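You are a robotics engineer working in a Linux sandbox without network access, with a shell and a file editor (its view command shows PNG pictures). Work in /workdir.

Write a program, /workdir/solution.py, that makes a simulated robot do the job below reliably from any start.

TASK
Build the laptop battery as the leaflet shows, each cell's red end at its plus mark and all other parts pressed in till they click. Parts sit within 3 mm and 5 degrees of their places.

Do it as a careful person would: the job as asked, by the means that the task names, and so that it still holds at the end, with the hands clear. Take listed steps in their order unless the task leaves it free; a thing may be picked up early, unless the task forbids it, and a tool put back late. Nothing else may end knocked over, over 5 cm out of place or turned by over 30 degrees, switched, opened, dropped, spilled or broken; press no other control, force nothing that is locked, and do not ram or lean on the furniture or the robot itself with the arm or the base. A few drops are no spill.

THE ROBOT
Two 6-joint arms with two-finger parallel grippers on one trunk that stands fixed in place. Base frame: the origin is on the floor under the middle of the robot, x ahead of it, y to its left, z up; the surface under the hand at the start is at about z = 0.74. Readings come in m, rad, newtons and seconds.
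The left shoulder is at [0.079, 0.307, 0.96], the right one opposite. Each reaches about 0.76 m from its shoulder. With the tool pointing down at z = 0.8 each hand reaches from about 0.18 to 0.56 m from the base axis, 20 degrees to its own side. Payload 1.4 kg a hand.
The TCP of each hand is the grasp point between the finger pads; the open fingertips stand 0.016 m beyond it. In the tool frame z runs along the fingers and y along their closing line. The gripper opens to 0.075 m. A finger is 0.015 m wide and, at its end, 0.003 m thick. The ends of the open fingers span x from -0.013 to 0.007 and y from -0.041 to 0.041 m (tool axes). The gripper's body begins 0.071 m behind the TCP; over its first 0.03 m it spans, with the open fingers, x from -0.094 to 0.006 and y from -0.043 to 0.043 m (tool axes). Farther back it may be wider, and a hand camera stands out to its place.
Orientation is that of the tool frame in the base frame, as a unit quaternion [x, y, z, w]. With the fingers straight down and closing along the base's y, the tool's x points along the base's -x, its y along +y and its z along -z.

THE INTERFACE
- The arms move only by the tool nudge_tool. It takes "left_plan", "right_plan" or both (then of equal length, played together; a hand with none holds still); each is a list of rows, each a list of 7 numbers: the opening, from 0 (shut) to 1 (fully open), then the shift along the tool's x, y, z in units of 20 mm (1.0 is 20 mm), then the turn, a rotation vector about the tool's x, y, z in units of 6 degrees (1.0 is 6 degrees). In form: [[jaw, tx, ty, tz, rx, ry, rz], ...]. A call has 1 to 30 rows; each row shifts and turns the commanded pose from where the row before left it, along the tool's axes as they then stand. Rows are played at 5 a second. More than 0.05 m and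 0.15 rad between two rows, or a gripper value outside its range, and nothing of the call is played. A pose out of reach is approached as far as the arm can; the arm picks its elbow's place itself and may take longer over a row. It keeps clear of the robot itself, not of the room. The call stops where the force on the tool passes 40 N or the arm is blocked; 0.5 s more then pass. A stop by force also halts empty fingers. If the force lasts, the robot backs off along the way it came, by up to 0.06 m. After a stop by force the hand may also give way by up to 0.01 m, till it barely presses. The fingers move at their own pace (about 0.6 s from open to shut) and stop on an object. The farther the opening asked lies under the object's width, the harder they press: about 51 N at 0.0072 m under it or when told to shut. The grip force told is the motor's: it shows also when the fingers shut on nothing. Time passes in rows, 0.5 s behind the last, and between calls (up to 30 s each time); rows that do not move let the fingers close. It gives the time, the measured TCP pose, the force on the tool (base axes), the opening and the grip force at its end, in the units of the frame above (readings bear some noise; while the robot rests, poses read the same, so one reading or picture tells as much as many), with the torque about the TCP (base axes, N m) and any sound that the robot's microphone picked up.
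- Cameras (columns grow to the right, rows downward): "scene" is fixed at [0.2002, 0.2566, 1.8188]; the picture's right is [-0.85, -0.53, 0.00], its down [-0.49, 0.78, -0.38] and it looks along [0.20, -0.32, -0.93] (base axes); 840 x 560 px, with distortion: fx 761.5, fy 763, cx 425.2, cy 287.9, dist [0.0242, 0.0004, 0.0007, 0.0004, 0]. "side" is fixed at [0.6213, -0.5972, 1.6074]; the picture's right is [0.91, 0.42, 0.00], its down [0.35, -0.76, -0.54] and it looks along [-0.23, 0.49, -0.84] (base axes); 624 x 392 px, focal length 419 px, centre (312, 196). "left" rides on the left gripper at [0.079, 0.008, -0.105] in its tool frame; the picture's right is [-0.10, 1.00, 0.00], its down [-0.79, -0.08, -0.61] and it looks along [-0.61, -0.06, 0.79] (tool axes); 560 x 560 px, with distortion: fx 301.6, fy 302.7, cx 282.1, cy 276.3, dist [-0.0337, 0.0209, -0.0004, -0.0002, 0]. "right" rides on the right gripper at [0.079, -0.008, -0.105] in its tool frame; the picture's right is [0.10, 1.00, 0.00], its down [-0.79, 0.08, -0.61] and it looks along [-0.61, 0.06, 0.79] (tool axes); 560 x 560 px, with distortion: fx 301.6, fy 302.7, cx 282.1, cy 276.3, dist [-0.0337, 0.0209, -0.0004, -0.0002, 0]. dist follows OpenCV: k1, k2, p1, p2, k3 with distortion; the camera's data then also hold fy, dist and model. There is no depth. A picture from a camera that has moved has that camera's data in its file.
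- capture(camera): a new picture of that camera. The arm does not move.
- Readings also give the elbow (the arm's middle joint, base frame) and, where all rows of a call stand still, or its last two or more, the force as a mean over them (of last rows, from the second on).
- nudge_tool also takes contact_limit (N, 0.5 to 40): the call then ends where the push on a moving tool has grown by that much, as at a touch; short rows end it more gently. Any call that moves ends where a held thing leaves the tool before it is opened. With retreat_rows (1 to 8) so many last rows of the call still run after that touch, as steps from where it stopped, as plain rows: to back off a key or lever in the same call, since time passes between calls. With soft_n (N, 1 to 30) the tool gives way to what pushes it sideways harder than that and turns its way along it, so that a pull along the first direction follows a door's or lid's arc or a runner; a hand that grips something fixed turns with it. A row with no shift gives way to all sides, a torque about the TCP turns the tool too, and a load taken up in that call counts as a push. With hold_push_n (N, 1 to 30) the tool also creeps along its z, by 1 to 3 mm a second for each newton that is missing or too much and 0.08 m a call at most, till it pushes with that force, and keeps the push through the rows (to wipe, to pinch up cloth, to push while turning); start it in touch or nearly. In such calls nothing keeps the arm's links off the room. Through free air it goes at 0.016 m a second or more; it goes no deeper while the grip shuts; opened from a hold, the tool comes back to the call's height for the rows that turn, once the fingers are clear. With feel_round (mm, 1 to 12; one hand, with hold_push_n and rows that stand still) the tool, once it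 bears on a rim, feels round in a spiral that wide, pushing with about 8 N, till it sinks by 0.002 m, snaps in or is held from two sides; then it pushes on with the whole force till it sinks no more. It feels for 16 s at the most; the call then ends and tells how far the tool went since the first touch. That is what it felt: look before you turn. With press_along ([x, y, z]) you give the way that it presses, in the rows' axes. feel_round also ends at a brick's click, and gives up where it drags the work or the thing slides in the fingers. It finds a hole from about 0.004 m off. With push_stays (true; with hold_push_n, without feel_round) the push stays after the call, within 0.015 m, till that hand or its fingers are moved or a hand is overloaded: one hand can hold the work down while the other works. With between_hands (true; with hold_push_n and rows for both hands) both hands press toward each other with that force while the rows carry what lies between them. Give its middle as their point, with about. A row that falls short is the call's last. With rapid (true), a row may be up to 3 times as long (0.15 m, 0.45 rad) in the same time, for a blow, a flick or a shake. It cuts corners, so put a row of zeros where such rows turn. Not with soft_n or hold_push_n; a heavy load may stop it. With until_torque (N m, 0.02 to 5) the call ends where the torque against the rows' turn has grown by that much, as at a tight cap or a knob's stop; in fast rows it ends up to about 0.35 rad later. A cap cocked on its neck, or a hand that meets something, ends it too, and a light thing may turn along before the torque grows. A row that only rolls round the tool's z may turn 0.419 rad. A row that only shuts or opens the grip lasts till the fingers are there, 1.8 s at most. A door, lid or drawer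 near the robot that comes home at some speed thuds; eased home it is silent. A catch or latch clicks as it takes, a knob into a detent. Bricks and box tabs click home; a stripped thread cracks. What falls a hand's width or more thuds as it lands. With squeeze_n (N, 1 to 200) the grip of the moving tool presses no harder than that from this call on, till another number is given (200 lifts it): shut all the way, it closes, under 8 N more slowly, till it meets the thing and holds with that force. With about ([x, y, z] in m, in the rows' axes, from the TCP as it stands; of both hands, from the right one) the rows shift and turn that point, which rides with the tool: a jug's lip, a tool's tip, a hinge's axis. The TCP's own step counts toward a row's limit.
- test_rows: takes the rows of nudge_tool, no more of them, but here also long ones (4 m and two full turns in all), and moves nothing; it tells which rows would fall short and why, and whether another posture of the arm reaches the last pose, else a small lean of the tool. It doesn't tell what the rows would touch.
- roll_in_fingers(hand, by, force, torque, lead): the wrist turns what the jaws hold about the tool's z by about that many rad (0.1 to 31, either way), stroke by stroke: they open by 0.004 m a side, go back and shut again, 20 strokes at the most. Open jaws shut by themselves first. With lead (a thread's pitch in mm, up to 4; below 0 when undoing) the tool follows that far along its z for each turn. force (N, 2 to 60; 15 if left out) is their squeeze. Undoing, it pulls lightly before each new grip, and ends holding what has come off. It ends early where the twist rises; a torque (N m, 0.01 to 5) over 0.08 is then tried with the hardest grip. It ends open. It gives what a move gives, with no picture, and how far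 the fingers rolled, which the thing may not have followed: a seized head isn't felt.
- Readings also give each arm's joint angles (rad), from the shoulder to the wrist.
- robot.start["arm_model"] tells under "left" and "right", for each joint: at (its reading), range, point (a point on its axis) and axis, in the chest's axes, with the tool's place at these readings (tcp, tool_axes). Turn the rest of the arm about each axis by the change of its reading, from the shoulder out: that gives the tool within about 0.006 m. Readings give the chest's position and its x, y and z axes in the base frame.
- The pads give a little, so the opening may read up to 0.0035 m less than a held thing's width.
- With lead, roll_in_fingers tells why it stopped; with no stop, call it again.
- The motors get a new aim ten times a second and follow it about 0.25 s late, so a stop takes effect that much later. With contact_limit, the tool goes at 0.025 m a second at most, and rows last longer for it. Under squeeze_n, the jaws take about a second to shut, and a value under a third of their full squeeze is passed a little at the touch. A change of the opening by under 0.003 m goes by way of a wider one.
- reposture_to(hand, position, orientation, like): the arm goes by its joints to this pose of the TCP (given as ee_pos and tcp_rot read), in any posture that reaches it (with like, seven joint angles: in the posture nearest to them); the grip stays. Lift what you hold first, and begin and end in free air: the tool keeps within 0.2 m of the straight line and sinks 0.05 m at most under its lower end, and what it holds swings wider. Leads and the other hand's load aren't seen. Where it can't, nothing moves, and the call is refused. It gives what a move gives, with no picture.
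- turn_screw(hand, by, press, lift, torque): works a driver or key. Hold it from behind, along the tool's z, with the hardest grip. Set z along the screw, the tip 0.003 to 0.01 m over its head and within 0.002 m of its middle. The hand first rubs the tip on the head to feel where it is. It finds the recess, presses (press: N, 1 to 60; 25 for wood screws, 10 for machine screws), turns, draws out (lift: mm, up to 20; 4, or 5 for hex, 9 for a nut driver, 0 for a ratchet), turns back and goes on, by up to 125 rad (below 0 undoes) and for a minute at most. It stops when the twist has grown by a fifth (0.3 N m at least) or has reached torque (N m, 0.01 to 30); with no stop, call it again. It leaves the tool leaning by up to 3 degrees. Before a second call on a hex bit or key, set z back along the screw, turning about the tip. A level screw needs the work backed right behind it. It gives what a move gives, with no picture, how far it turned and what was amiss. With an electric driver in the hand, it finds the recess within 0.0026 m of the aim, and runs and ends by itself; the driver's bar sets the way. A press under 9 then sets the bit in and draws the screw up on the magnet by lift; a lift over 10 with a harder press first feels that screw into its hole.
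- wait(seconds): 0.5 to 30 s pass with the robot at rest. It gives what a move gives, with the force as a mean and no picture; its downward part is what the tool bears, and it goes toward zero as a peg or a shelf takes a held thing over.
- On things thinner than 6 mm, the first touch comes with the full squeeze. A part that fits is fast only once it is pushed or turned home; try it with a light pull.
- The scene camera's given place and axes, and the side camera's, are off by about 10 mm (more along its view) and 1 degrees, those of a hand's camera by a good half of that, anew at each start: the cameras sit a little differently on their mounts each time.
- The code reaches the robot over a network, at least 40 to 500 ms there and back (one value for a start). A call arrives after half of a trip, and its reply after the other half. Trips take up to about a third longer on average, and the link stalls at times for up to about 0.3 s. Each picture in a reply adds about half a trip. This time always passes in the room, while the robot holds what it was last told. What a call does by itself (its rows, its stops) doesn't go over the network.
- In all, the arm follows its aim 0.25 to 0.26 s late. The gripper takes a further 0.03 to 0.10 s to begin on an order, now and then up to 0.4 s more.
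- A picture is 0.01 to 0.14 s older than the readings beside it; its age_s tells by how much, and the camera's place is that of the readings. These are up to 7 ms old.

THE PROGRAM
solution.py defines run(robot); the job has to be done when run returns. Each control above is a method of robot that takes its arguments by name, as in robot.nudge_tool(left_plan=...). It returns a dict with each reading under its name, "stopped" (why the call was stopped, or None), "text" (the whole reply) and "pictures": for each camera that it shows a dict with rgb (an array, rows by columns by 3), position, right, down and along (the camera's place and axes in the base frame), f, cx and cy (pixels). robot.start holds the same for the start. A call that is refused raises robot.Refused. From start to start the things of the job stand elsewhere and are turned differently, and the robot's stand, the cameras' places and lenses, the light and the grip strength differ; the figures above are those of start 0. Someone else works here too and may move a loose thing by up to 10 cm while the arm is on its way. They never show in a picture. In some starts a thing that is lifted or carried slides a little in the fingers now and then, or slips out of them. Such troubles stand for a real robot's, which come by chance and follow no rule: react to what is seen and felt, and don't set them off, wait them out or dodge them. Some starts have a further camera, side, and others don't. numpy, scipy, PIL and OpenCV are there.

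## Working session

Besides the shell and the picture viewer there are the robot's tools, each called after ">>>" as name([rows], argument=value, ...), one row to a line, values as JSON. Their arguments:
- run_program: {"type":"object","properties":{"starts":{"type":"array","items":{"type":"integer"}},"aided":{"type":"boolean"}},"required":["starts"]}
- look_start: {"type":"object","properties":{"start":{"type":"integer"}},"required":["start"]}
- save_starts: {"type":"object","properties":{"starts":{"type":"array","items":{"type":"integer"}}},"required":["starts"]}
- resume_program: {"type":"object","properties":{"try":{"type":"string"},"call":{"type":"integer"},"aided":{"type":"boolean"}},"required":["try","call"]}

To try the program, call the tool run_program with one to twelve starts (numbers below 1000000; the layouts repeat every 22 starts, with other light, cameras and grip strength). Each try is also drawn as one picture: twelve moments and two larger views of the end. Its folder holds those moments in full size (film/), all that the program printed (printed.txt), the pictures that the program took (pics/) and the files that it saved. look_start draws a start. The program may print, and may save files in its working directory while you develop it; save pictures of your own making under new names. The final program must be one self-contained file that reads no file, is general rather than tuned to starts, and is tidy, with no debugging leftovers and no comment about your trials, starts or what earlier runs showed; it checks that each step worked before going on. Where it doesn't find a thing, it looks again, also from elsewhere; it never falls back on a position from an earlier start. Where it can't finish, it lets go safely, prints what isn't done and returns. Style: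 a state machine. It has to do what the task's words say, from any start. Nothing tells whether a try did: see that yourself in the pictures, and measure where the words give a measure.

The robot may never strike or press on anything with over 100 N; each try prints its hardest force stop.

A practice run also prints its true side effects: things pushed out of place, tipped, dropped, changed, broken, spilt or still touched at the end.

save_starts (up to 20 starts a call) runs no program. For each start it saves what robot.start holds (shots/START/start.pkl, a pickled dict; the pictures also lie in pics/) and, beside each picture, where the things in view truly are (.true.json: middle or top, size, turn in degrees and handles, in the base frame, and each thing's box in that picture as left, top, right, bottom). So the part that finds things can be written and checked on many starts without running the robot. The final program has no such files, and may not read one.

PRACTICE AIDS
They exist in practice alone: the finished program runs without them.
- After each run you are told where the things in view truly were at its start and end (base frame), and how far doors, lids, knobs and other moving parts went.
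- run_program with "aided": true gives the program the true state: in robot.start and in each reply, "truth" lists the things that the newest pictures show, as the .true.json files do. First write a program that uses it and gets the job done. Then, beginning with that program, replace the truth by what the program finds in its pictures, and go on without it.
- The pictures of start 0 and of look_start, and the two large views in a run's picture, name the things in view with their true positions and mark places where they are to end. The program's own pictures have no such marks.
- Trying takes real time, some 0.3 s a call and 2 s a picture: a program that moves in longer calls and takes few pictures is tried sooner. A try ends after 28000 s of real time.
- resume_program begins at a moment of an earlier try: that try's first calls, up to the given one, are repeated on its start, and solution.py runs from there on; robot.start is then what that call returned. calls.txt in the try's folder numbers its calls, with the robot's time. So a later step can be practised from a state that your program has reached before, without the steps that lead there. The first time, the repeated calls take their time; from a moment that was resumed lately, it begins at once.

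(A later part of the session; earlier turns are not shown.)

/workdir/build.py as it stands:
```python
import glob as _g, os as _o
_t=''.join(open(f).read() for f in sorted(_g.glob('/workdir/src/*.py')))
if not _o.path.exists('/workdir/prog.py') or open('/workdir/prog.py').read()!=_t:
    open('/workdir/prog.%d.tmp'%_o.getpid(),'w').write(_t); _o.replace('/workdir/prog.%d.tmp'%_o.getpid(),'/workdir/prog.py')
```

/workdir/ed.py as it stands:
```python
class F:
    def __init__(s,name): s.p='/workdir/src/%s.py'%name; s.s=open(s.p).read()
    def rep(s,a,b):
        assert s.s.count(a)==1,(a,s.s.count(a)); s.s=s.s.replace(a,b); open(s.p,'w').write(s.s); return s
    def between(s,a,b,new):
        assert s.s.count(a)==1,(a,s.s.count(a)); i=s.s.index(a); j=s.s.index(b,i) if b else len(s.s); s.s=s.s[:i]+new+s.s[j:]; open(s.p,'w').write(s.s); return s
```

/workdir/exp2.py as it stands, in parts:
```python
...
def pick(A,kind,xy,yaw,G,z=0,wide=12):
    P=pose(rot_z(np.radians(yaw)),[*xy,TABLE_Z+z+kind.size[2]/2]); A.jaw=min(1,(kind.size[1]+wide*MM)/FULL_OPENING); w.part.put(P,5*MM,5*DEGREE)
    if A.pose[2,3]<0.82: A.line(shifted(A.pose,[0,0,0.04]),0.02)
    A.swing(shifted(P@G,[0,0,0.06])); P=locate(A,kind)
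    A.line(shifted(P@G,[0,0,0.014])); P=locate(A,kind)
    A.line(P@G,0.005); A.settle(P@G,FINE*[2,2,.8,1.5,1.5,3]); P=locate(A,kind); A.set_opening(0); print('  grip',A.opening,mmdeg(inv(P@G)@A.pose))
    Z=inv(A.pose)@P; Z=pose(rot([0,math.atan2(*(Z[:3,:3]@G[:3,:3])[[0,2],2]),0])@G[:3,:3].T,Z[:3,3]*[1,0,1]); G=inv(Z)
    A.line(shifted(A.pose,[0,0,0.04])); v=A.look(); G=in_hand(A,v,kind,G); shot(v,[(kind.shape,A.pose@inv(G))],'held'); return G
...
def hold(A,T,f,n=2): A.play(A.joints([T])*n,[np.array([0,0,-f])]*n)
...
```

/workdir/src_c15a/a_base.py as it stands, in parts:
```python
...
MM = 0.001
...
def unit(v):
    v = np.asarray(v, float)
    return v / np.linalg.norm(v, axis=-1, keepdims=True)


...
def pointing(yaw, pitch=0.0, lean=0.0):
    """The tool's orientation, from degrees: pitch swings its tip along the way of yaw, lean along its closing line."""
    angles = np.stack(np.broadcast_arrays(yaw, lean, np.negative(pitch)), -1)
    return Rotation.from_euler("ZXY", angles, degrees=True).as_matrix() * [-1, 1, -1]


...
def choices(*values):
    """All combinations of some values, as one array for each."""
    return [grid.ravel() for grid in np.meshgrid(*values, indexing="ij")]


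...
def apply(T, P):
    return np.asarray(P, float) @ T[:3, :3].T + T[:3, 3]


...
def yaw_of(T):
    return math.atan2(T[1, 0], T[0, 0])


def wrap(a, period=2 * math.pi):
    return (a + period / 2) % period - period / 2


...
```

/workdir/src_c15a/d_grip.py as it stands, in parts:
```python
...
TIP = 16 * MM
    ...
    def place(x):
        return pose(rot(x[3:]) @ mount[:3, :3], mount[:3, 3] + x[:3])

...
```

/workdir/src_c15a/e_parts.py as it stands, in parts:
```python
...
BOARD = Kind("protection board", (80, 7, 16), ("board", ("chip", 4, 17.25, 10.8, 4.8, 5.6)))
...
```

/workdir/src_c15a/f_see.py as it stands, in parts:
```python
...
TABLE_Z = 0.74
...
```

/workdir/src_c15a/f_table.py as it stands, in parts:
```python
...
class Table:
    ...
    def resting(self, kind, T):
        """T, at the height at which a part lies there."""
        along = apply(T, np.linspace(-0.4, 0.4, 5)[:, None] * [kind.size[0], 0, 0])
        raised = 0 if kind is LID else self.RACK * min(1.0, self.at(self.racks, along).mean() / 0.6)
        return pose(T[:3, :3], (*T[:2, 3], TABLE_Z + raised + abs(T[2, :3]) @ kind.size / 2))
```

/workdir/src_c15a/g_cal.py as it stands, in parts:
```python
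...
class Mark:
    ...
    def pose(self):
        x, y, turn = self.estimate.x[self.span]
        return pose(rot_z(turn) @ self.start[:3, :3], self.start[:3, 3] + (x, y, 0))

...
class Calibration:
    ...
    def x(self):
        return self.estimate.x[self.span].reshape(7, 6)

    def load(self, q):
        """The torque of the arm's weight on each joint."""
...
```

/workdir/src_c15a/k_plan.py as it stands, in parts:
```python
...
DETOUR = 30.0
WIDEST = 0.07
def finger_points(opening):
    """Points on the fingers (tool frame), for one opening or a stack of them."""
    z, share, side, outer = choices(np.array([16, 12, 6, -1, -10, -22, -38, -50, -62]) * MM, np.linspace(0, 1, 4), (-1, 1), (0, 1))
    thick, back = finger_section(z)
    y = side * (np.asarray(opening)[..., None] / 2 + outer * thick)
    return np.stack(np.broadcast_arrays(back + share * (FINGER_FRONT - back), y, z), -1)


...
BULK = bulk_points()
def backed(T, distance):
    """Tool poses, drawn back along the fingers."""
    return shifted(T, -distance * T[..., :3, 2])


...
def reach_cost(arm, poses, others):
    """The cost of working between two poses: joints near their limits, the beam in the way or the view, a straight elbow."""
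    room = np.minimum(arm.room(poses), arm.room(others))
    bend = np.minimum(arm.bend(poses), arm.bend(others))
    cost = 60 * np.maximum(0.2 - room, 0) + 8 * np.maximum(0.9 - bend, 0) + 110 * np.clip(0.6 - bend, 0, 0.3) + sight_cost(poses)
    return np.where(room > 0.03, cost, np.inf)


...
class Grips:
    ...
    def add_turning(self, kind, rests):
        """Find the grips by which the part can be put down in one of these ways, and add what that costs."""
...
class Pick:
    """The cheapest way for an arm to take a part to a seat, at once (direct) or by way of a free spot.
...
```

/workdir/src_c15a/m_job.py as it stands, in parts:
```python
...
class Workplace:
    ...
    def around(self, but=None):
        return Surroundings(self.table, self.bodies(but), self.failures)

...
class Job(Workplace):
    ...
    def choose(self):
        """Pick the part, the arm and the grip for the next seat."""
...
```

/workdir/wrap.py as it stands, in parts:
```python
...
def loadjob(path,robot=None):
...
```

View /workdir/v/seq.png

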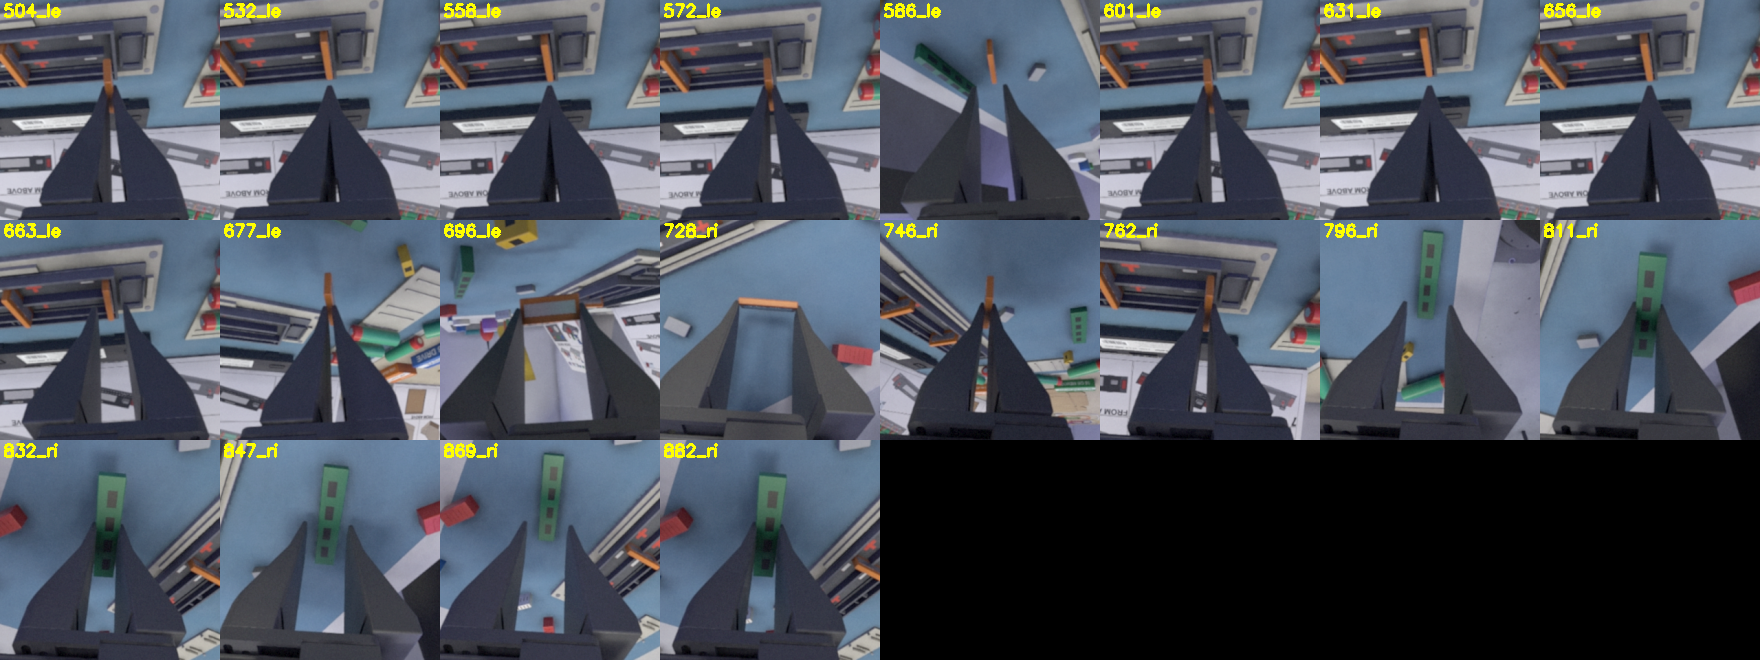

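```bash
cd /workdir && ls runs/054_start117/pics/*.png | xargs -n1 basename | awk -F_ '$1>=670 && $1<=750' | tr '\n' ' '; python - <<'E'
import glob,cv2,numpy as np,os,json
fs=sorted([(int(os.path.basename(f).split('_')[0]),f) for f in glob.glob('runs/054_start117/pics/*.png')]); fs=[x for x in fs if 677<=x[0]<=746]
ims=[]
for n,f in fs:
    im=cv2.resize(cv2.imread(f),(400,400),interpolation=cv2.INTER_AREA); im=np.uint8(255*(im/255.)**0.75)
    cv2.putText(im,os.path.basename(f)[:6],(3,16),0,0.55,(0,255,255),2); ims.append(im)
    j=json.load(open(f[:-4]+'.json')); print(n,np.round(j['position'],3),np.round(j['along'],2))
while len(ims)%4: ims.append(0*ims[0])
cv2.imwrite('v/seq.png',np.vstack([np.hstack(ims[k:k+4]) for k in range(0,len(ims),4)]))
E
```

```text
672_left.png 673_left.png 677_left.png 686_left.png 688_left.png 696_left.png 701_left.png 710_right.png 728_right.png 737_right.png 739_right.png 746_right.png 750_right.png 677 [ 0.296 -0.024  0.866] [ 0.81  0.34 -0.49]
686 [0.332 0.182 0.797] [ 0.4  -0.91 -0.04]
688 [0.348 0.167 0.782] [ 0.39 -0.92 -0.04]
696 [0.361 0.153 0.794] [ 0.38 -0.92 -0.04]
701 [0.384 0.    0.916] [ 0.05 -0.08 -1.  ]
710 [ 0.354 -0.065  0.923] [ 0.38  0.41 -0.83]
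728 [ 0.396 -0.116  0.922] [ 0.01 -0.14 -0.99]
737 [ 0.346 -0.266  0.878] [ 0.36  0.77 -0.52]
739 [ 0.355 -0.251  0.847] [ 0.36  0.77 -0.52]
746 [ 0.36  -0.246  0.862] [ 0.37  0.78 -0.51]
```

View /workdir/v/seq.png

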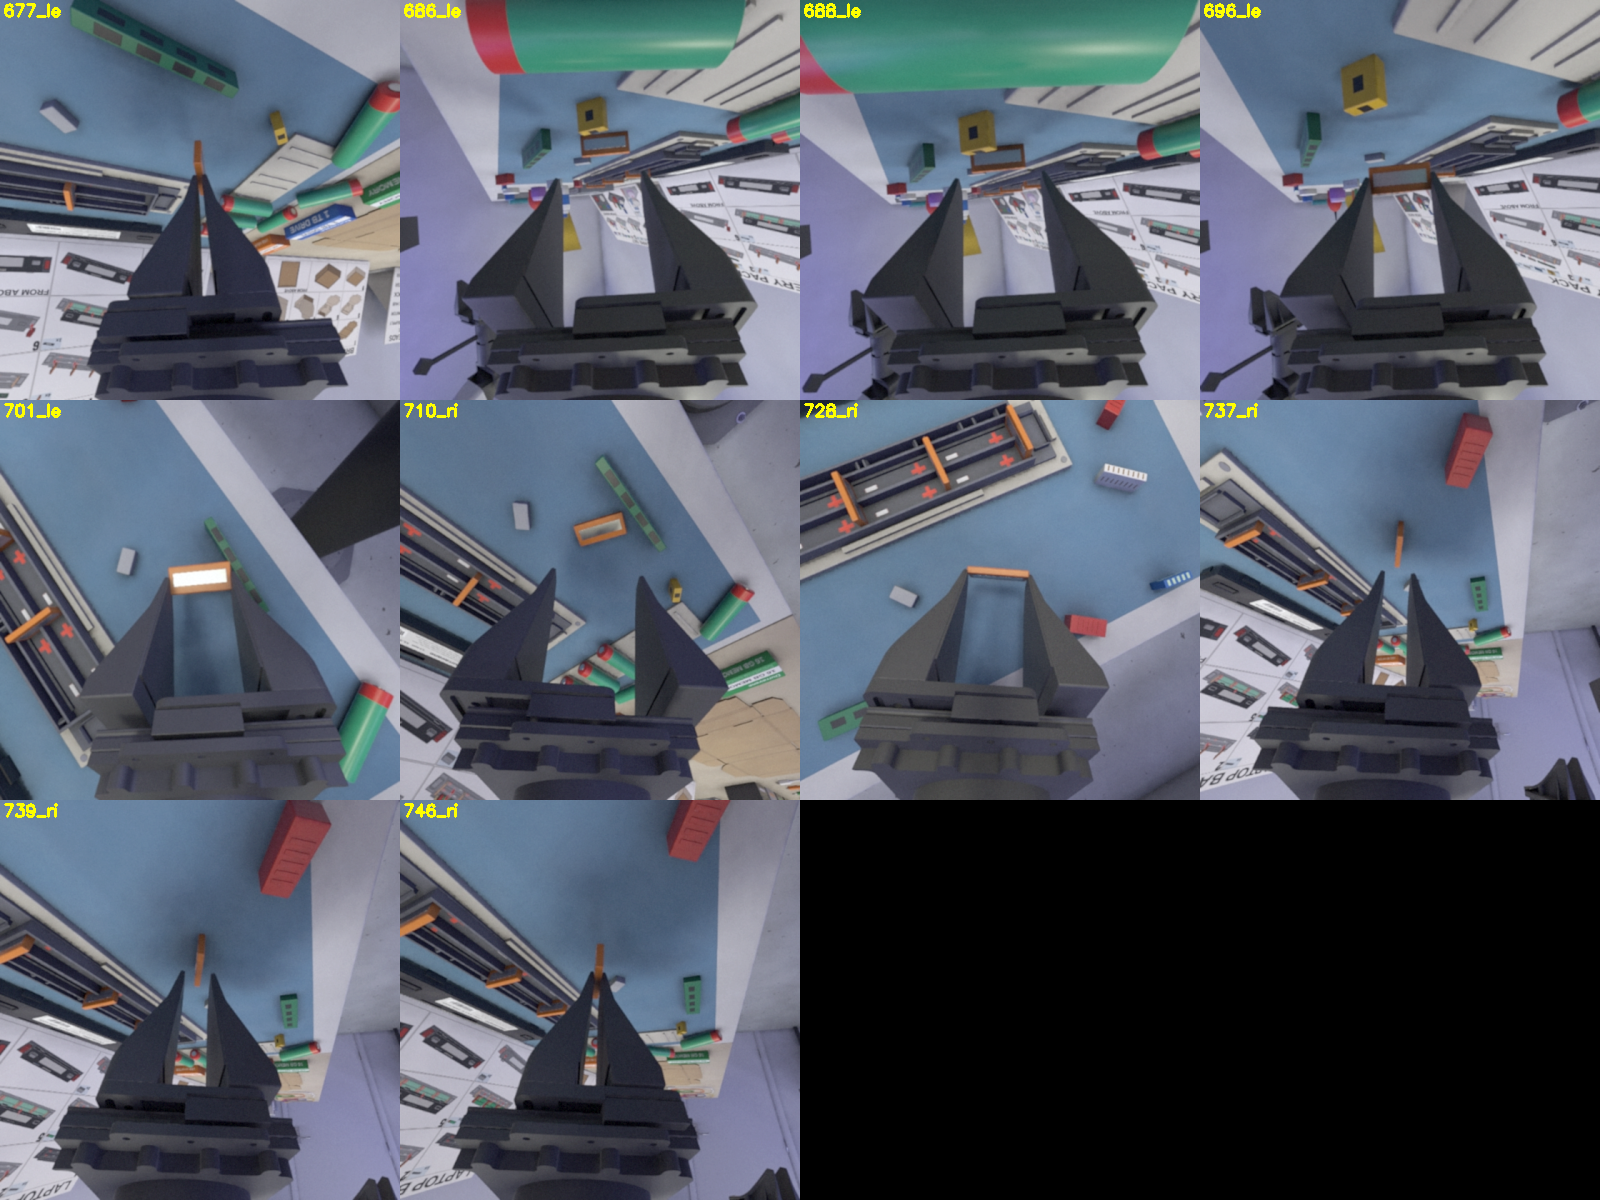

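```bash
cd /workdir && sed -n 76,140p wrap.py; cat src/g_cal.py | sed -n 1,150p; python - <<'E'
import pickle
s=pickle.load(open('shots/0/start.pkl','rb')); print(s['arm_model']['right']['range'])
E
```

```text
        name=self.seats[0].kind.name[:4]
        if len(self.fitted) in todo: name=len(self.fitted)
        if name not in todo: return real(self)
        todo.remove(name); A=self.arm
        if STOP.get('over')==2:
            rg=np.random.default_rng(robot.n); seat=self.seats[0]; c=seating_costs(A,seat,self.tray.pose,self.hold[None],self.around())[0]; W=self.tray.pose@seat.ways[c.argmin()]
            for _ in range(30):
                G=pose(rot_z(rg.normal()*0.35)@W[:3,:3],apply(self.tray.pose,(rg.uniform(-.018,.028),np.clip(seat.pose[1,3]+rg.normal()*0.04,-.1,.1),0.045)))@self.hold
                if A.room(G)>0.05: break
            self.travel(G)
        elif STOP.get('over'): self.travel(shifted(self.tray.pose@self.seats[0].pose@self.hold,UP*0.03))
        else: A.line(shifted(A.pose,-0.015*UP)@pose(rot([0.6,0,0])))
        A.set_opening(0.045); self.rise(0.03); A.set_opening(0); raise Jolt('SABOTAGE')
    Job.carry=carry
    try: job.run(getattr(job,state))
    except Stop: print('dev stop')
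    except Exception: traceback.print_exc(file=log); print(traceback.format_exc()[-300:])
    print('fitted',len(job.fitted),'calls',robot.n,'real %.0f'%(time.time()-t0))


# ---------------------------------------------------------------- what the readings do not tell

class Estimate:
    """One Kalman filter for all that the hand cameras measure: both arms' faults and where things lie."""

    def __init__(self):
        self.x, self.P = np.zeros(0), np.zeros((0, 0))

    def add(self, deviations):
        old = len(self.x)
        self.x = np.r_[self.x, np.zeros(len(deviations))]
        self.P = np.pad(self.P, (0, len(deviations))) + np.diag(np.r_[np.zeros(old), deviations] ** 2)
        return slice(old, len(self.x))

    def share(self, spans, covariance):
        """Let several groups of values be off by one and the same amount."""
        for a in spans:
            for b in spans:
                self.P[a.start:a.start + 6, b.start:b.start + 6] += covariance

    def fade(self, span, keep, deviations):
        """Keep that share of some values, and let them vary by the deviations anew."""
        self.x[span] *= keep
        self.P[span] *= keep
        self.P[:, span] *= keep
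        self.P[span, span] += np.diag(np.asarray(deviations) ** 2)

    def expect(self, arm, mark, noise):
        """How the mark's pose in the tool's frame changes with the values, and its covariance."""
        arm.calibration.arrive(arm.q)
        H = np.zeros((6, len(self.x)))
        H[:, arm.calibration.span] = -arm.calibration.slope(arm.q, arm.side)
        H[:, mark.span] = carry(inv(arm.pose) @ pose(None, mark.pose[:3, 3]))[:, [0, 1, 5]]
        return H, H @ self.P @ H.T + Calibration.NOISE + noise

    def take(self, arm, mark, seen, information, noise=0):
        """Take in that the mark is seen at this pose in the tool's frame."""
        start = self.x.copy()
        for _ in range(3):
            H, S = self.expect(arm, mark, noise)
            miss = untwist(seen @ inv(mark.pose) @ arm.pose) + H @ (self.x - start)
            self.x = start + self.P @ H.T @ np.linalg.solve(S, miss)
        self.P = self.P - self.P @ H.T @ information @ np.linalg.solve(np.eye(6) + S @ information, H @ self.P)
        self.P = (self.P + self.P.T) / 2

    def observe(self, arm, view, mark, shapes, others, noise, least):
        """Fit shapes (posed in the mark's frame) to a hand's picture; take the result in if enough edges match."""
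        tool, body, S = arm.pose, mark.pose, self.expect(arm, mark, noise)[1]
        view.T = tool @ arm.mount
        to_body = carry(inv(body) @ tool)
        pixels = view.focal[0] * math.sqrt(np.trace((to_body @ S @ to_body.T)[:2, :2])) / gap(view.T, body)[0]
        reaches = [r for r in (24, 12, 6) if r < 6 * pixels + 3] + [3, 2]
        M, share, information = fit_motion(view, [(s, body @ T) for s, T in shapes], others, tool, S, reaches)
        if share >= least:
            self.take(arm, mark, inv(tool) @ M @ body, information, noise)
            view.T = arm.pose @ arm.mount
        return share


class Mark:
    """A thing that lies flat, in the filter: its shift and turn on its support."""

    def __init__(self, estimate):
        self.estimate, self.span, self.start = estimate, estimate.add(np.zeros(3)), np.eye(4)

    @property
    def pose(self):
        x, y, turn = self.estimate.x[self.span]
        return pose(rot_z(turn) @ self.start[:3, :3], self.start[:3, 3] + (x, y, 0))

    def put(self, T, shift, turn):
        self.start = T.copy()
        self.estimate.fade(self.span, 0.0, (shift, shift, turn))

    def loosen(self, shift, turn):
        self.estimate.fade(self.span, 1.0, (shift, shift, turn))


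class Calibration:
    """Where the tool truly is at given joint readings.

    The rows of its values: the arm's stand, the tool's seat, and for each joint an offset, the sag under weight,
    the backlash, a scale error, and a remainder that holds only near the present posture."""

    PRIOR = np.array([[3, 3, 3, 4, 4, 5], [1.5, 1.5, 1.5, 8, 8, 8], [15, 25, 25, 35, 35, 35],
                      [0.1, 2, 3, 15, 20, 1], [2, 2, 2, 2, 2, 2], [8, 8, 8, 8, 8, 8], [1, 1, 1.2, 2, 2, 2]]) * 1e-3
    MASSES = ((1, 1.2), (2, 1.0), (3, 0.45), (5, 0.9))
    NOISE = doubt(0.25, 0.25, 0.25, 0.1, 0.1, 0.1)

    def __init__(self, kinematics, estimate):
        self.kin = k = kinematics
        self.estimate, self.span = estimate, estimate.add(self.PRIOR.ravel())
        self.x[4] = -0.001
        self.centres = [(k.points[1] + k.points[2]) / 2, (k.points[2] + k.points[3]) / 2, k.points[4],
                        apply(k.tool, (-0.04, 0, -0.11))]
        self.usual_load = self.load(k.at)
        self.last = k.at

    @property
    def x(self):
        return self.estimate.x[self.span].reshape(7, 6)

    def load(self, q):
        """The torque of the arm's weight on each joint."""
        frames = np.array(self.kin.frames(q))
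        axes = np.einsum("jab,jb->ja", frames[:, :3, :3], self.kin.axes)
        points = np.einsum("jab,jb->ja", frames[:, :3, :3], self.kin.points) + frames[:, :3, 3]
        torque = np.zeros(6)
        for (link, mass), centre in zip(self.MASSES, self.centres):
            lever = apply(frames[link], centre) - points
            torque[:link + 1] += 9.81 * mass * (lever[:, 0] * axes[:, 1] - lever[:, 1] * axes[:, 0])[:link + 1]
        return torque

    def nearness(self, q):
        return math.exp(-np.linalg.norm(q - self.last) / 0.6)

    def factors(self, q, side):
        return np.array([np.ones(6), self.load(q) - self.usual_load, side, q - self.kin.at, np.full(6, self.nearness(q))])

    def true_pose(self, q, side):
        x = self.x
        return twist(x[0]) @ self.kin.forward(q + (x[2:] * self.factors(q, side)).sum(0)) @ twist(x[1])

    def as_read(self, T):
        """True poses, less the faults of the arm's stand and the tool's seat."""
        return inv(twist(self.x[0])) @ T @ inv(twist(self.x[1]))

    def readings(self, T, side):
        """The joint readings at which the tool truly is at T."""
        true = self.kin.inverse(self.as_read(T))
        q = true - self.x[2]
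        for _ in range(2):
            q = true - (self.x[2:] * self.factors(q, side)).sum(0)
        return q

    def slope(self, q, side):
        """How the tool's pose (in its own axes) changes with each fault."""
        factors = self.factors(q, side)
        true = q + (self.x[2:] * factors).sum(0)
        T = self.kin.forward(true)
        J = np.kron(np.eye(2), T[:3, :3].T) @ self.kin.jacobian(true)
        return np.hstack([carry(inv(T)), np.eye(6)] + [J * f for f in factors])

    def arrive(self, q):
        """Let the local remainder fade with the way travelled."""
        keep = self.nearness(q)
        self.estimate.fade(slice(self.span.stop - 6, self.span.stop), keep, math.sqrt(1 - keep ** 2) * self.PRIOR[6])
        self.last = q
[[-2.58309, 3.01942], [-1.53589, 2.05949], [0.0, 0.0], [0.03491, 3.05433], [-1.53589, 1.53589], [0.03491, 3.10669], [-2.05949, 2.05949]]
```

```bash
cd /workdir && sed -n 95,272p src/f_see.py; cat src/f_table.py
```

```text
        view.plain = cv2.dilate(ground, np.ones((7, 7), np.uint8))
    return view.plain


def vantage_worth(view, P):
    """How steeply and from how near a view looks at points."""
    ray = view.T[:3, 3] - P
    return ray[..., 2] ** 6 / (ray * ray).sum(-1) ** 4


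def mosaic(views, images, grid, z):
    """Grey images of the views, laid together on the level z."""
    total, weights, P = 0, 1e-6, np.dstack([grid, np.full(grid.shape[:2], z)])
    for view, image in zip(views, images):
        top, ok = from_above(view, grid, z, image)
        weight = ok * vantage_worth(view, P)
        total, weights = total + top * weight, weights + weight
    return (total / weights).astype(np.float32)


def agreement(view, shape, T, others=()):
    """How well a shape at T explains the colours inside its outline, and how sharp that outline is on all sides."""
    uv = view.project(apply(T, shape.corners))
    low, high = uv.min(0) - 6, uv.max(0) + 6
    step = max(1.0, (high - low).max() / 120)
    uv = np.stack(np.meshgrid(*[np.arange(a, b, step) for a, b in zip(low, high)]), -1).astype(np.float32)
    sights = view.sights(uv.reshape(-1, 2))
    depth, face, colour = (a.reshape(uv.shape[:2] + a.shape[1:]) for a in cast(view, [(shape, T)], sights))
    clear = view.clear(uv) & (depth <= cast(view, list(others), sights)[0].reshape(depth.shape))
    body = cv2.GaussianBlur(np.float32(face >= 0), (0, 0), 1.2)
    shown, rim = clear & (face >= 0), clear & (abs(body - 0.5) < 0.2)
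    if min(shown.sum(), rim.sum()) < 10:
        return 0.0

    def tones(at):
        return cv2.remap(view.tone, *at.astype(np.float32).T[:, :, None], cv2.INTER_LINEAR)[:, 0]

    outward = -unit(np.stack(np.gradient(body)[::-1], -1)[rim] + 1e-9)
    profile = np.array([tones(uv[rim] + k * outward) for k in range(-3, 4)])
    drawn = np.where((face >= 0)[..., None], np.sqrt(colour + 4), np.median(profile[-1], 0)).astype(np.float32)
    shiny = shown & shape.shiny[face // 6]
    if shiny.any():
        drawn[shiny] = np.maximum(0.7 * drawn[shiny], tones(uv[shiny]).min(1, keepdims=True))
    drawn, seen = cv2.GaussianBlur(drawn, (0, 0), 0.9 / step)[shown], tones(uv[shown])
    miss = seen - drawn * np.clip((seen * drawn).sum() / (drawn ** 2).sum(), 0.78, 1.18)
    miss = np.linalg.norm(miss - 0.5 * miss.mean(1, keepdims=True), axis=1).mean()
    sharp = np.minimum(np.linalg.norm(profile[3:] - profile[:-3], axis=2).max(0) / 1.2, 1)
    along = unit(np.diff(view.project(apply(T, [(-MM, 0, 0), (MM, 0, 0)])), axis=0)[0])
    sector = np.round(np.angle((outward @ [1, 1j]) / complex(*along)) / (math.pi / 2)) % 4
    closed = sorted(np.median(sharp[sector == k]) if (sector == k).sum() > 2 else 0.7 for k in range(4))
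    return float(np.mean(closed[:2]) * closed[0] ** 0.3 * math.exp(-0.5 * (miss / 1.4) ** 2))


def likely_spots(shape, rest, views, count, allowed):
    """Poses on the table at which something of the shape's size and colour stands out."""
    length, width, height = abs(rest) @ shape.size
    cell = max(2 * MM, width / 12)
    grid, images = area_grid(cell), []
    for view in views:
        image, tone = np.zeros(view.tone.shape[:2], np.float32), view.tone[plain_ground(view) == 0]
        like = np.maximum(*(likeness(tone, shape.colours[0] * shade) for shade in (1, SIDE_SHADE)))
        image[plain_ground(view) == 0] = like * (1 - likeness(tone, COLOURS["mat"], 0.07))
        images.append(image)
    top = mosaic(views, images, grid, TABLE_Z + 0.7 * height)
    span = np.arange(-round(0.6 * length / cell) - 8, round(0.6 * length / cell) + 9) * cell
    yaws, scores = np.arange(0, 180, 180 / max(8, length / 0.004)) * DEGREE, []
    for yaw in yaws:
        local = np.stack(np.meshgrid(span, span, indexing="ij"), -1) @ rot_z(yaw)[:2, :2]
        beyond = abs(local) - (length / 2, max(width / 2, 5 * MM))
        masks = [np.clip(0.5 - beyond.max(2) / cell, 0, 1)]
        masks += [(abs(beyond[..., k] - 10 * MM) < 4 * MM) & (beyond[..., 1 - k] < MM) & (s * local[..., k] > 0)
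                  for k in (0, 1) for s in (-1, 1)]
        inside, *sides = (cv2.filter2D(top, -1, mask / mask.sum()) for mask in masks)
        scores.append(inside - 0.6 * np.max(sides, 0) - 0.6 * np.mean(sides, 0))
    scores, spots = np.array(scores).reshape(len(yaws), -1), []
    places = grid.reshape(-1, 2)
    best = scores.max(0) * allowed(places)
    while len(spots) < count and best.max() > 0.05:
        k = best.argmax()
        R = rot_z(yaws[scores[:, k].argmax()])
        spots.append(pose(R @ rest, (*places[k], TABLE_Z + height / 2)))
        best[(abs((places - places[k]) @ R[:2, :2]) < (0.7 * length, 0.6 * width + 6 * MM)).all(1)] = 0
    return spots


def match_part(view, kind, T, reach, turns, others=()):
    """The pose within reach of T, turned by one of some angles, whose drawing explains most of what other bodies do not."""
    middle = view.project(T[:3, 3])
    pixel = gap(view.T, T)[0] / view.focal[0]
    step = max(1.0, kind.size[0] / 50 / pixel)
    half, slack = int(0.6 * np.linalg.norm(kind.size) / pixel / step) + 2, int(reach / pixel / step) + 1
    span = np.arange(-half - slack, half + slack + 1) * step
    uv = (middle + np.stack(np.meshgrid(span, span), -1)).astype(np.float32)
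    seen, ground = (cv2.remap(image, uv[..., 0], uv[..., 1], cv2.INTER_LINEAR) for image in (view.tone, view.ground))
    if others:
        _, face, colour = cast(view, others, view.sights(uv.reshape(-1, 2)))
        ground = np.where(face[:, None] < 0, ground.reshape(-1, 3), np.sqrt(colour + 4))
        ground = cv2.GaussianBlur(np.float32(ground).reshape(seen.shape), (3, 3), 0.8)
    clear = np.float32(view.clear(uv))
    standing = clear * np.minimum(((seen - ground) ** 2).sum(2), 16)
    layers = clear[..., None] * np.dstack([(seen * seen).sum(2), -2 * seen, clear])
    sights, best = view.sights(uv[slack:-slack, slack:-slack].reshape(-1, 2)), (-np.inf, T)
    for turn in turns:
        U = pose(rot_z(turn * DEGREE) @ T[:3, :3], T[:3, 3])
        _, face, colour = cast(view, [(kind.shape, U)], sights)
        body = np.float32(face >= 0).reshape(2 * half + 1, -1)
        drawn = cv2.GaussianBlur(np.float32(np.sqrt(colour + 4)).reshape(*body.shape, 3) * body[..., None], (3, 3), 0.8)
        drawn *= (body / (cv2.GaussianBlur(body, (3, 3), 0.8) + 1e-6))[..., None]
        pattern = np.dstack([body, drawn, (drawn * drawn).sum(2)])
        pattern[kind.shape.shiny[face // 6].reshape(body.shape)] *= 0.25
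        miss = sum(cv2.matchTemplate(layers[..., k], pattern[..., k], cv2.TM_CCORR) for k in range(5))
        score = (cv2.matchTemplate(standing, body, cv2.TM_CCORR) - 0.5 * miss) / max(body.sum(), 1)
        row, column = np.unravel_index(score.argmax(), score.shape)
        if score.max() > best[0]:
            best = score.max(), pose(U[:3, :3], view.on_plane(uv[half + row, half + column], T[2, 3]))
    return best[1]


def fit_part(view, kind, T, others=()):
    """How sure it is that a picture shows a part near T, and its pose."""
    M, share, _ = fit_motion(view, [(kind.shape, T)], list(others), pose(None, T[:3, 3]), doubt(3, 3, 1, 1, 1, 6), [6, 3, 2])
    return share * agreement(view, kind.shape, M @ T, others), M @ T


def best_views(views, shape, T):
    """The views that show a shape at T well, the best first."""
    showing = [(vantage_worth(view, T[:3, 3]) * view.clear(view.project(apply(T, shape.points[::4]))).mean() ** 6, view)
               for view in views]
    return [view for worth, view in sorted(showing, key=lambda s: -s[0]) if worth > 0.15]


def find_parts(kind, views, count, allowed, rest=np.eye(3)):
    """Where parts of a kind seem to lie, each with how sure that is, the surest first."""
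    turns = np.arange(0, 180, 15) if kind.size[0] < 0.035 else np.array([-6, 0, 6])
    turns, rough, found = np.r_[turns, turns + 180] if kind.directed else turns, [], []
    for T in likely_spots(kind.shape, rest, views, count + int(0.5 / kind.size[0]), allowed):
        for view in best_views(views, kind.shape, T)[:2]:
            rough.append((*fit_part(view, kind, match_part(view, kind, T, 8 * MM, turns)), view))
            if rough[-1][0] > 0.5:
                break
    for sure, T, first in sorted(rough, key=lambda fit: -fit[0])[:count + 6]:
        if allowed(T[:2, 3]) and all(gap(T, other)[0] > 12 * MM for _, other in found):
            more = [fit_part(view, kind, match_part(view, kind, T, 5 * MM, [0]))[0]
                    for view in best_views(views, kind.shape, T)[:4] if view is not first]
            found.append((np.mean(sorted([sure] + more)[-3:]), pose(rot_z(yaw_of(T @ pose(rest.T))) @ rest, T[:3, 3])))
    return sorted(found, key=lambda f: -f[0])


def fit_in_space(views, kind, T, others):
    """How sure some pictures make it that a part is near T, at whatever height and tilt, and its pose."""
    known = np.linalg.inv(doubt(4, 4, 4, 10, 10, 8))
    for reaches in ([6, 3], [3, 2]):
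        for view in views:
            M, _, information = fit_motion(view, [(kind.shape, T)], others, pose(None, T[:3, 3]), np.linalg.inv(known), reaches)
            T, known = M @ T, known + 0.1 * information
    if kind.shape.round:
        T = T @ pose(rot((-math.atan2(T[2, 1], T[2, 2]), 0, 0)))
    shares = [fit_motion(view, [(kind.shape, T)], others, T, doubt(0.3, 0.3, 0.3, 0.3, 0.3, 0.3), [2])[1] for view in views]
    return np.mean([share * agreement(view, kind.shape, T, others) for share, view in zip(shares, views)]), T


def find_stray(kind, views, tray, bodies):
    """How sure the views make it that a part lies anyhow on the bodies of a tray, and its pose."""
    turns, rough, fits = np.arange(0, 360 if kind.directed else 180, 4 if kind is LID else 12), [], []
    for rest in [rot((roll * DEGREE, 0, 0)) for roll in (0, -24, 24)] if kind is LID else kind.rests:
        for y in (-0.07, 0, 0.07) if kind is LID else np.arange(-0.125, 0.13, 0.05):
            T = tray @ pose(rest, (0.005, y, 0.02))
            for view in best_views(views, kind.shape, T)[:2]:
                rough.append((*fit_part(view, kind, match_part(view, kind, T, 0.05 if kind is LID else 0.035, turns, bodies)), view))
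    for _, T, view in sorted(rough, key=lambda fit: -fit[0])[:6]:
        for height in np.arange(0.004, 0.033, 0.007):
            U = pose(T[:3, :3], view.on_plane(view.project(T[:3, 3]), tray[2, 3] + height))
            showing = [view] + [other for other in best_views(views, kind.shape, U) if other is not view]
            fits += [fit_in_space(showing, kind, U, bodies)] if len(showing) > 1 else []
    spine, margin = np.outer(np.linspace(-0.35, 0.35, 7), kind.size * [1, 0, 0]), max(kind.size.min() / 2 - 3 * MM, 2 * MM)
    for shape, U in bodies:
        fits = [(sure, T) for sure, T in fits if shape is not kind.shape or shape.distance(apply(inv(U) @ T, spine)).min() > margin]
    return max(fits, key=lambda fit: fit[0], default=(0.0, None))


def covered(parts, places, margin):
    """Which places on the table lie under one of the parts, or within the margin of it."""
    hits = [(abs((places - part.pose[:2, 3]) @ part.pose[:2, :3]) < part.kind.size / 2 + margin).all(-1) for part in parts]
    return np.any(hits, 0) if hits else np.zeros(places.shape[:-1], bool)


class Table:
    """Maps of what stays put: the mat, the low racks on it, and how high other things may stand."""

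    CELL, RACK = 4 * MM, 4 * MM

    def __init__(self, views, jig):
        self.grid = area_grid(self.CELL)
        self.in_jig = apply(inv(jig), np.dstack([self.grid, 0 * self.grid[..., 0]]))[..., :2]
        colours = [likeness(cv2.blur(view.tone, (3, 3)), COLOURS["mat"], 0.1) for view in views]
        bare = self.opened(mosaic(views, colours, self.grid, TABLE_Z) > 0.25, 0.03)
        label = cv2.connectedComponents(np.uint8(self.grown(bare, 0.05)))[1]
        extent = self.in_jig[bare & (label == np.bincount(label[bare]).argmax())]
        self.mat = ((self.in_jig >= extent.min(0)) & (self.in_jig <= extent.max(0))).all(2)
        self.jig = (abs(self.in_jig - (0.005, 0)) < (0.041, 0.148)).all(2)
        self.beyond = self.in_jig[..., 0] < extent[:, 0].min() - 0.025
        self.grounds = []
        for view in views:
            pixels = np.stack(np.meshgrid(np.arange(2, view.width, 4), np.arange(2, view.height, 4)), -1)
            floor = apply(inv(jig), view.on_plane(pixels, TABLE_Z))[..., 0] < extent[:, 0].min() - 0.015
            self.grounds.append(plain_ground(view) | cv2.resize(np.uint8(floor), (view.width, view.height)))
        self.bulky = self.jig | self.grown(self.opened(self.blocked(views, 0.0), 0.04), 0.004)
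        pale = [np.float32((colour < 0.25) & (view.tone.min(2) > 9.5)) for view, colour in zip(views, colours)]
        pale = mosaic(views, pale, self.grid, TABLE_Z) > 0.5
        self.racks = self.opened(~self.grown(~self.grown(pale & self.mat & ~self.jig, 0.012), 0.012), 0.036)
        self.clutter, self.heights, self.near_heights = self.bulky, np.zeros(self.mat.shape), np.zeros(self.mat.shape)

    def disc(self, radius):
        return cv2.getStructuringElement(cv2.MORPH_ELLIPSE, (2 * round(radius / self.CELL) + 1,) * 2)

    def grown(self, image, radius):
        return cv2.dilate(np.float32(image), self.disc(radius)).astype(image.dtype)

    def opened(self, mask, width):
        return cv2.morphologyEx(np.uint8(mask), cv2.MORPH_OPEN, self.disc(width / 2)) > 0

    def at(self, image, P):
        index = np.round((np.asarray(P)[..., :2] - self.grid[0, 0]) / self.CELL).astype(int)
        return image[np.clip(index[..., 0], 0, image.shape[0] - 1), np.clip(index[..., 1], 0, image.shape[1] - 1)]

    def blocked(self, views, height):
        """Where no view sees through to plain ground at that height."""
        free, seen = False, False
        for view, ground in zip(views, self.grounds):
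            top, ok = from_above(view, self.grid, TABLE_Z + height, ground)
            free, seen = free | ok & (top > 0), seen | ok
        return seen & ~free

    def carve(self, views, bodies):
        """Work out the heights of all things but these bodies."""
        for view, ground in zip(views, self.grounds):
            for shape, T in bodies:
                corners = apply(T, shape.corners + np.sign(shape.corners - shape.corners.mean(0)) * 5 * MM)
                if (apply(inv(view.T), corners)[:, 2] > 0.05).all():
                    cv2.fillConvexPoly(ground, cv2.convexHull(np.int32(view.project(corners))), 1)
        self.clutter = self.blocked(views, 0.0)
        solid = self.opened(self.clutter & ~self.mat, 0.01)
        self.racks &= ~self.opened(self.clutter, 0.036)
        for height in np.arange(0.005, 0.16, 0.01):
            solid &= self.blocked(views, height)
            self.heights[solid] = height + 0.005
        self.heights, self.near_heights = self.grown(self.heights, 0.006), self.grown(self.heights, 0.018)
        self.grounds = None

    def resting(self, kind, T):
        """T, at the height at which a part lies there."""
        along = apply(T, np.linspace(-0.4, 0.4, 5)[:, None] * [kind.size[0], 0, 0])
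        raised = 0 if kind is LID else self.RACK * min(1.0, self.at(self.racks, along).mean() / 0.6)
        return pose(T[:3, :3], (*T[:2, 3], TABLE_Z + raised + abs(T[2, :3]) @ kind.size / 2))
```

```bash
cd /workdir && python - <<'E'
from ed import F
k=F('k_plan')
k.rep("""    Some turn a toppled part by a quarter toward upright (stands); by the others it can only be moved as it lies.
""","""    Some serve to stand a toppled part up (stands); by the others it can only be moved as it lies.
""")
k.rep("""        if not upright:
            self.add_turning(kind, kind.rests[1:] if P[2, 2] < -0.8 else kind.rests[:1])
""","""        if not upright and kind.size[kind.long] > WIDEST:
            self.stands = (abs(pitch) < 20) & (abs(along) > 0.02)
            self.cost += 2 * DETOUR * ~self.stands
        elif not upright:
            self.add_turning(kind, kind.rests[1:] if P[2, 2] < -0.8 else kind.rests[:1])
""")
k.rep("""def free_spot(""",'''class Meeting:
    """The cheapest place for one hand to hold out a part that it has gripped on its side, and the other hand's grip on its top."""

    opening = 0.026

    def __init__(self, giver, taker, pick, hold, around):
        x, y, yaw, roll = choices(np.arange(0.22, 0.4, 0.04), np.arange(-0.15, 0.16, 0.05), np.arange(0, 360, 15), (35, 45, 55))
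        R = Rotation.from_euler("ZX", np.c_[yaw, roll * -np.sign(hold[1, 2])], degrees=True).as_matrix()
        places = pose(R, np.r_[(giver.kin.base + taker.kin.base)[:2] / 2, TABLE_Z + 0.06] + np.c_[x, y, 0 * x])
        facing = (places @ hold)[:, :3, 2] @ unit(taker.kin.base - giver.kin.base)
        own = reach_cost(giver, places @ hold, backed(places @ hold, 0.06)) + 0.5 * abs(roll - 45) + 20 * (1 - facing)
        k = np.argsort(own)[:150]
        places, own = places[k], own[k] + around.cost(places[k] @ hold, finger_points(pick.opening), 0.01)
        first, second = (np.vstack([finger_points(opening), BULK]) for opening in (pick.opening, self.opening))
        self.cost = np.inf
        for flip, pitch, along in zip(*choices((0, 180), (-20, -10, 0, 10, 20), (-0.012, 0, 0.012))):
            grip = pose(pointing(flip, pitch), (along, 0, 0)) @ pose(None, (-MM, 0, -TIP))
            apart = np.linalg.norm(apply(hold, first)[:, None] - apply(grip, second), axis=2).min()
            cost = own + reach_cost(taker, places @ grip, backed(places @ grip, 0.06)) + 0.2 * abs(pitch) + 200 * abs(along)
            cost += 3000 * max(0.025 - apart, 0) + around.cost(places @ grip, finger_points(self.opening), 0.01)
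            if cost.min() < self.cost:
                self.cost, self.place, self.grip = cost.min(), places[cost.argmin()], grip


def free_spot(''')
E
python build.py; ls runs/053_start88/j | head -30; cat t54.py | head -20; grep -n "TIP =\|TIP," src/*.py | head -3
```

```text
0086_choose.pkl
0089_grip.pkl
0099_carry.pkl
0103_insert.pkl
0113_check.pkl
0114_press.pkl
0120_choose.pkl
0123_grip.pkl
0133_carry.pkl
0137_insert.pkl
0145_check.pkl
0146_press.pkl
0153_choose.pkl
0156_grip.pkl
0166_carry.pkl
0170_insert.pkl
0185_check.pkl
0186_press.pkl
0192_choose.pkl
0195_grip.pkl
0205_carry.pkl
0209_insert.pkl
0218_check.pkl
0219_press.pkl
0225_choose.pkl
0228_grip.pkl
0239_carry.pkl
0243_insert.pkl
0254_check.pkl
0255_press.pkl
"t54.py run word x y [last]: when did a thing near x,y move"
exec(open('dev.py').read())
run,word=sys.argv[1:3]; c=np.array(list(map(float,sys.argv[3:5]))); last=None
for i,(n,kw,r) in enumerate(records(run)):
    if len(sys.argv)>5 and i>int(sys.argv[5]): break
    for t in (r or {}).get('truth',[]):
        if word in t['name'] and np.linalg.norm(np.array(t['centre'][:2])-c)<0.04:
            s=(t['centre'],t['yaw'],t['tilt'])
            if s!=last: print(i,n,s); 
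            last=s; seen=i
src/d_grip.py:5:TIP = 16 * MM
```

```bash
cd /workdir && cat > t60.py <<'E'
"hand-over plans offline"
exec(open('/workdir/wrap.py').read())
import glob
for run_ in ['053_start88','053_start90','053_start93','053_start98','053_start101']:
    for f in sorted(glob.glob('runs/%s/j/*choose.pkl'%run_)):
        job=loadjob(f)
        if job.seats[0].kind is BOARD: break
    part=[p for p in job.loose if p.kind is BOARD][0]; P0=part.pose.copy()
    for s in (1,2):
        part.pose=job.table.resting(BOARD,P0@pose(BOARD.rests[s]))
        for arm in job.arms:
            t=time.time(); pick=Pick(arm,part,job.seats[0],job.tray.pose,job.around(part),300)
            if pick.cost>=300: continue
            other=job.arms[arm is job.arms[0]]; t1=time.time()
            m=Meeting(arm,other,pick,pick.grip,job.around(part))
            out=(run_,np.round(P0[:2,3],2),arm.hand,'pick %.0f'%pick.cost,'sign %.0f'%pick.grip[2,1],'along %.0f'%(apply(pick.grip,[.001,0,.013])[0]*1e3),'meet %.0f'%m.cost)
            if np.isfinite(m.cost): out+=(np.round(m.place[:3,3],2),'yaw %.0f'%np.degrees(yaw_of(m.place)),'zA',np.round((m.place@pick.grip)[:3,2],2),'zB',np.round((m.place@m.grip)[:3,2],2),'alongB %.0f'%(apply(m.grip,[.001,0,.016])[0]*1e3))
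            print(*out,'%.1f %.1f'%(t1-t,time.time()-t1))
E
python t60.py
```

```text
053_start88 [ 0.5  -0.29] right pick 49 sign -1 along -28 meet 72 [0.32 0.1  0.8 ] yaw 165 zA [ 0.18  0.68 -0.71] zB [-0.18 -0.68 -0.71] alongB -12 0.3 0.2
053_start88 [ 0.5  -0.29] right pick 49 sign 1 along -28 meet 45 [ 0.32 -0.    0.8 ] yaw 0 zA [ 0.    0.71 -0.71] zB [-0.34 -0.66 -0.66] alongB 12 0.3 0.2
053_start90 [0.29 0.11] left pick 49 sign 1 along -28 meet 9 [ 0.36 -0.15  0.8 ] yaw 15 zA [ 0.18 -0.68 -0.71] zB [-0.18  0.68 -0.71] alongB 12 0.3 0.2
053_start90 [0.29 0.11] right pick 49 sign 1 along -28 meet 9 [ 0.36 -0.15  0.8 ] yaw -165 zA [-0.18  0.68 -0.71] zB [ 0.18 -0.68 -0.71] alongB 12 0.3 0.3
053_start90 [0.29 0.11] left pick 49 sign -1 along 28 meet 45 [ 0.32 -0.    0.8 ] yaw 180 zA [-0.   -0.71 -0.71] zB [-0.34  0.66 -0.66] alongB -12 0.4 0.3
053_start90 [0.29 0.11] right pick 49 sign -1 along 28 meet 61 [0.36 0.15 0.8 ] yaw -60 zA [ 0.61  0.35 -0.71] zB [-0.4  -0.63 -0.66] alongB -12 0.3 0.2
053_start93 [ 0.46 -0.29] right pick 49 sign -1 along -28 meet 71 [0.32 0.15 0.8 ] yaw 165 zA [ 0.18  0.68 -0.71] zB [-0.18 -0.68 -0.71] alongB -12 0.3 0.2
053_start93 [ 0.46 -0.29] right pick 49 sign 1 along 28 meet 9 [ 0.36 -0.1   0.8 ] yaw 15 zA [-0.18  0.68 -0.71] zB [ 0.18 -0.68 -0.71] alongB -12 0.3 0.2
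053_start98 [ 0.25 -0.1 ] left pick 50 sign 1 along -28 meet 9 [ 0.4  -0.15  0.8 ] yaw 15 zA [ 0.18 -0.68 -0.71] zB [-0.18  0.68 -0.71] alongB 12 0.3 0.2
053_start98 [ 0.25 -0.1 ] right pick 49 sign 1 along -28 meet 9 [ 0.36 -0.15  0.8 ] yaw -165 zA [-0.18  0.68 -0.71] zB [ 0.18 -0.68 -0.71] alongB 12 0.3 0.2
053_start98 [ 0.25 -0.1 ] left pick 50 sign -1 along -28 meet 9 [0.36 0.15 0.8 ] yaw 165 zA [-0.18 -0.68 -0.71] zB [ 0.18  0.68 -0.71] alongB 12 0.3 0.3
053_start98 [ 0.25 -0.1 ] right pick 49 sign -1 along -28 meet 9 [0.36 0.1  0.8 ] yaw -15 zA [ 0.18  0.68 -0.71] zB [-0.18 -0.68 -0.71] alongB 12 0.3 0.3
053_start101 [ 0.38 -0.26] left pick 152 sign 1 along -28 meet 10 [ 0.4  -0.15  0.8 ] yaw 15 zA [ 0.57 -0.6  -0.56] zB [-0.18  0.68 -0.71] alongB 12 0.3 0.3
053_start101 [ 0.38 -0.26] right pick 70 sign -1 along -28 meet 29 [0.36 0.15 0.8 ] yaw 120 zA [ 0.48  0.63 -0.61] zB [-0.4  -0.63 -0.66] alongB 12 1.0 0.2
053_start101 [ 0.38 -0.26] left pick 152 sign -1 along -28 meet 18 [ 0.32 -0.    0.8 ] yaw -150 zA [-0.06 -0.69 -0.72] zB [-0.04  0.75 -0.66] alongB 12 0.3 0.2
053_start101 [ 0.38 -0.26] right pick 70 sign 1 along -28 meet 17 [0.32 0.05 0.8 ] yaw 30 zA [-0.04  0.68 -0.73] zB [ 0.04 -0.75 -0.66] alongB 12 1.0 0.2
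```

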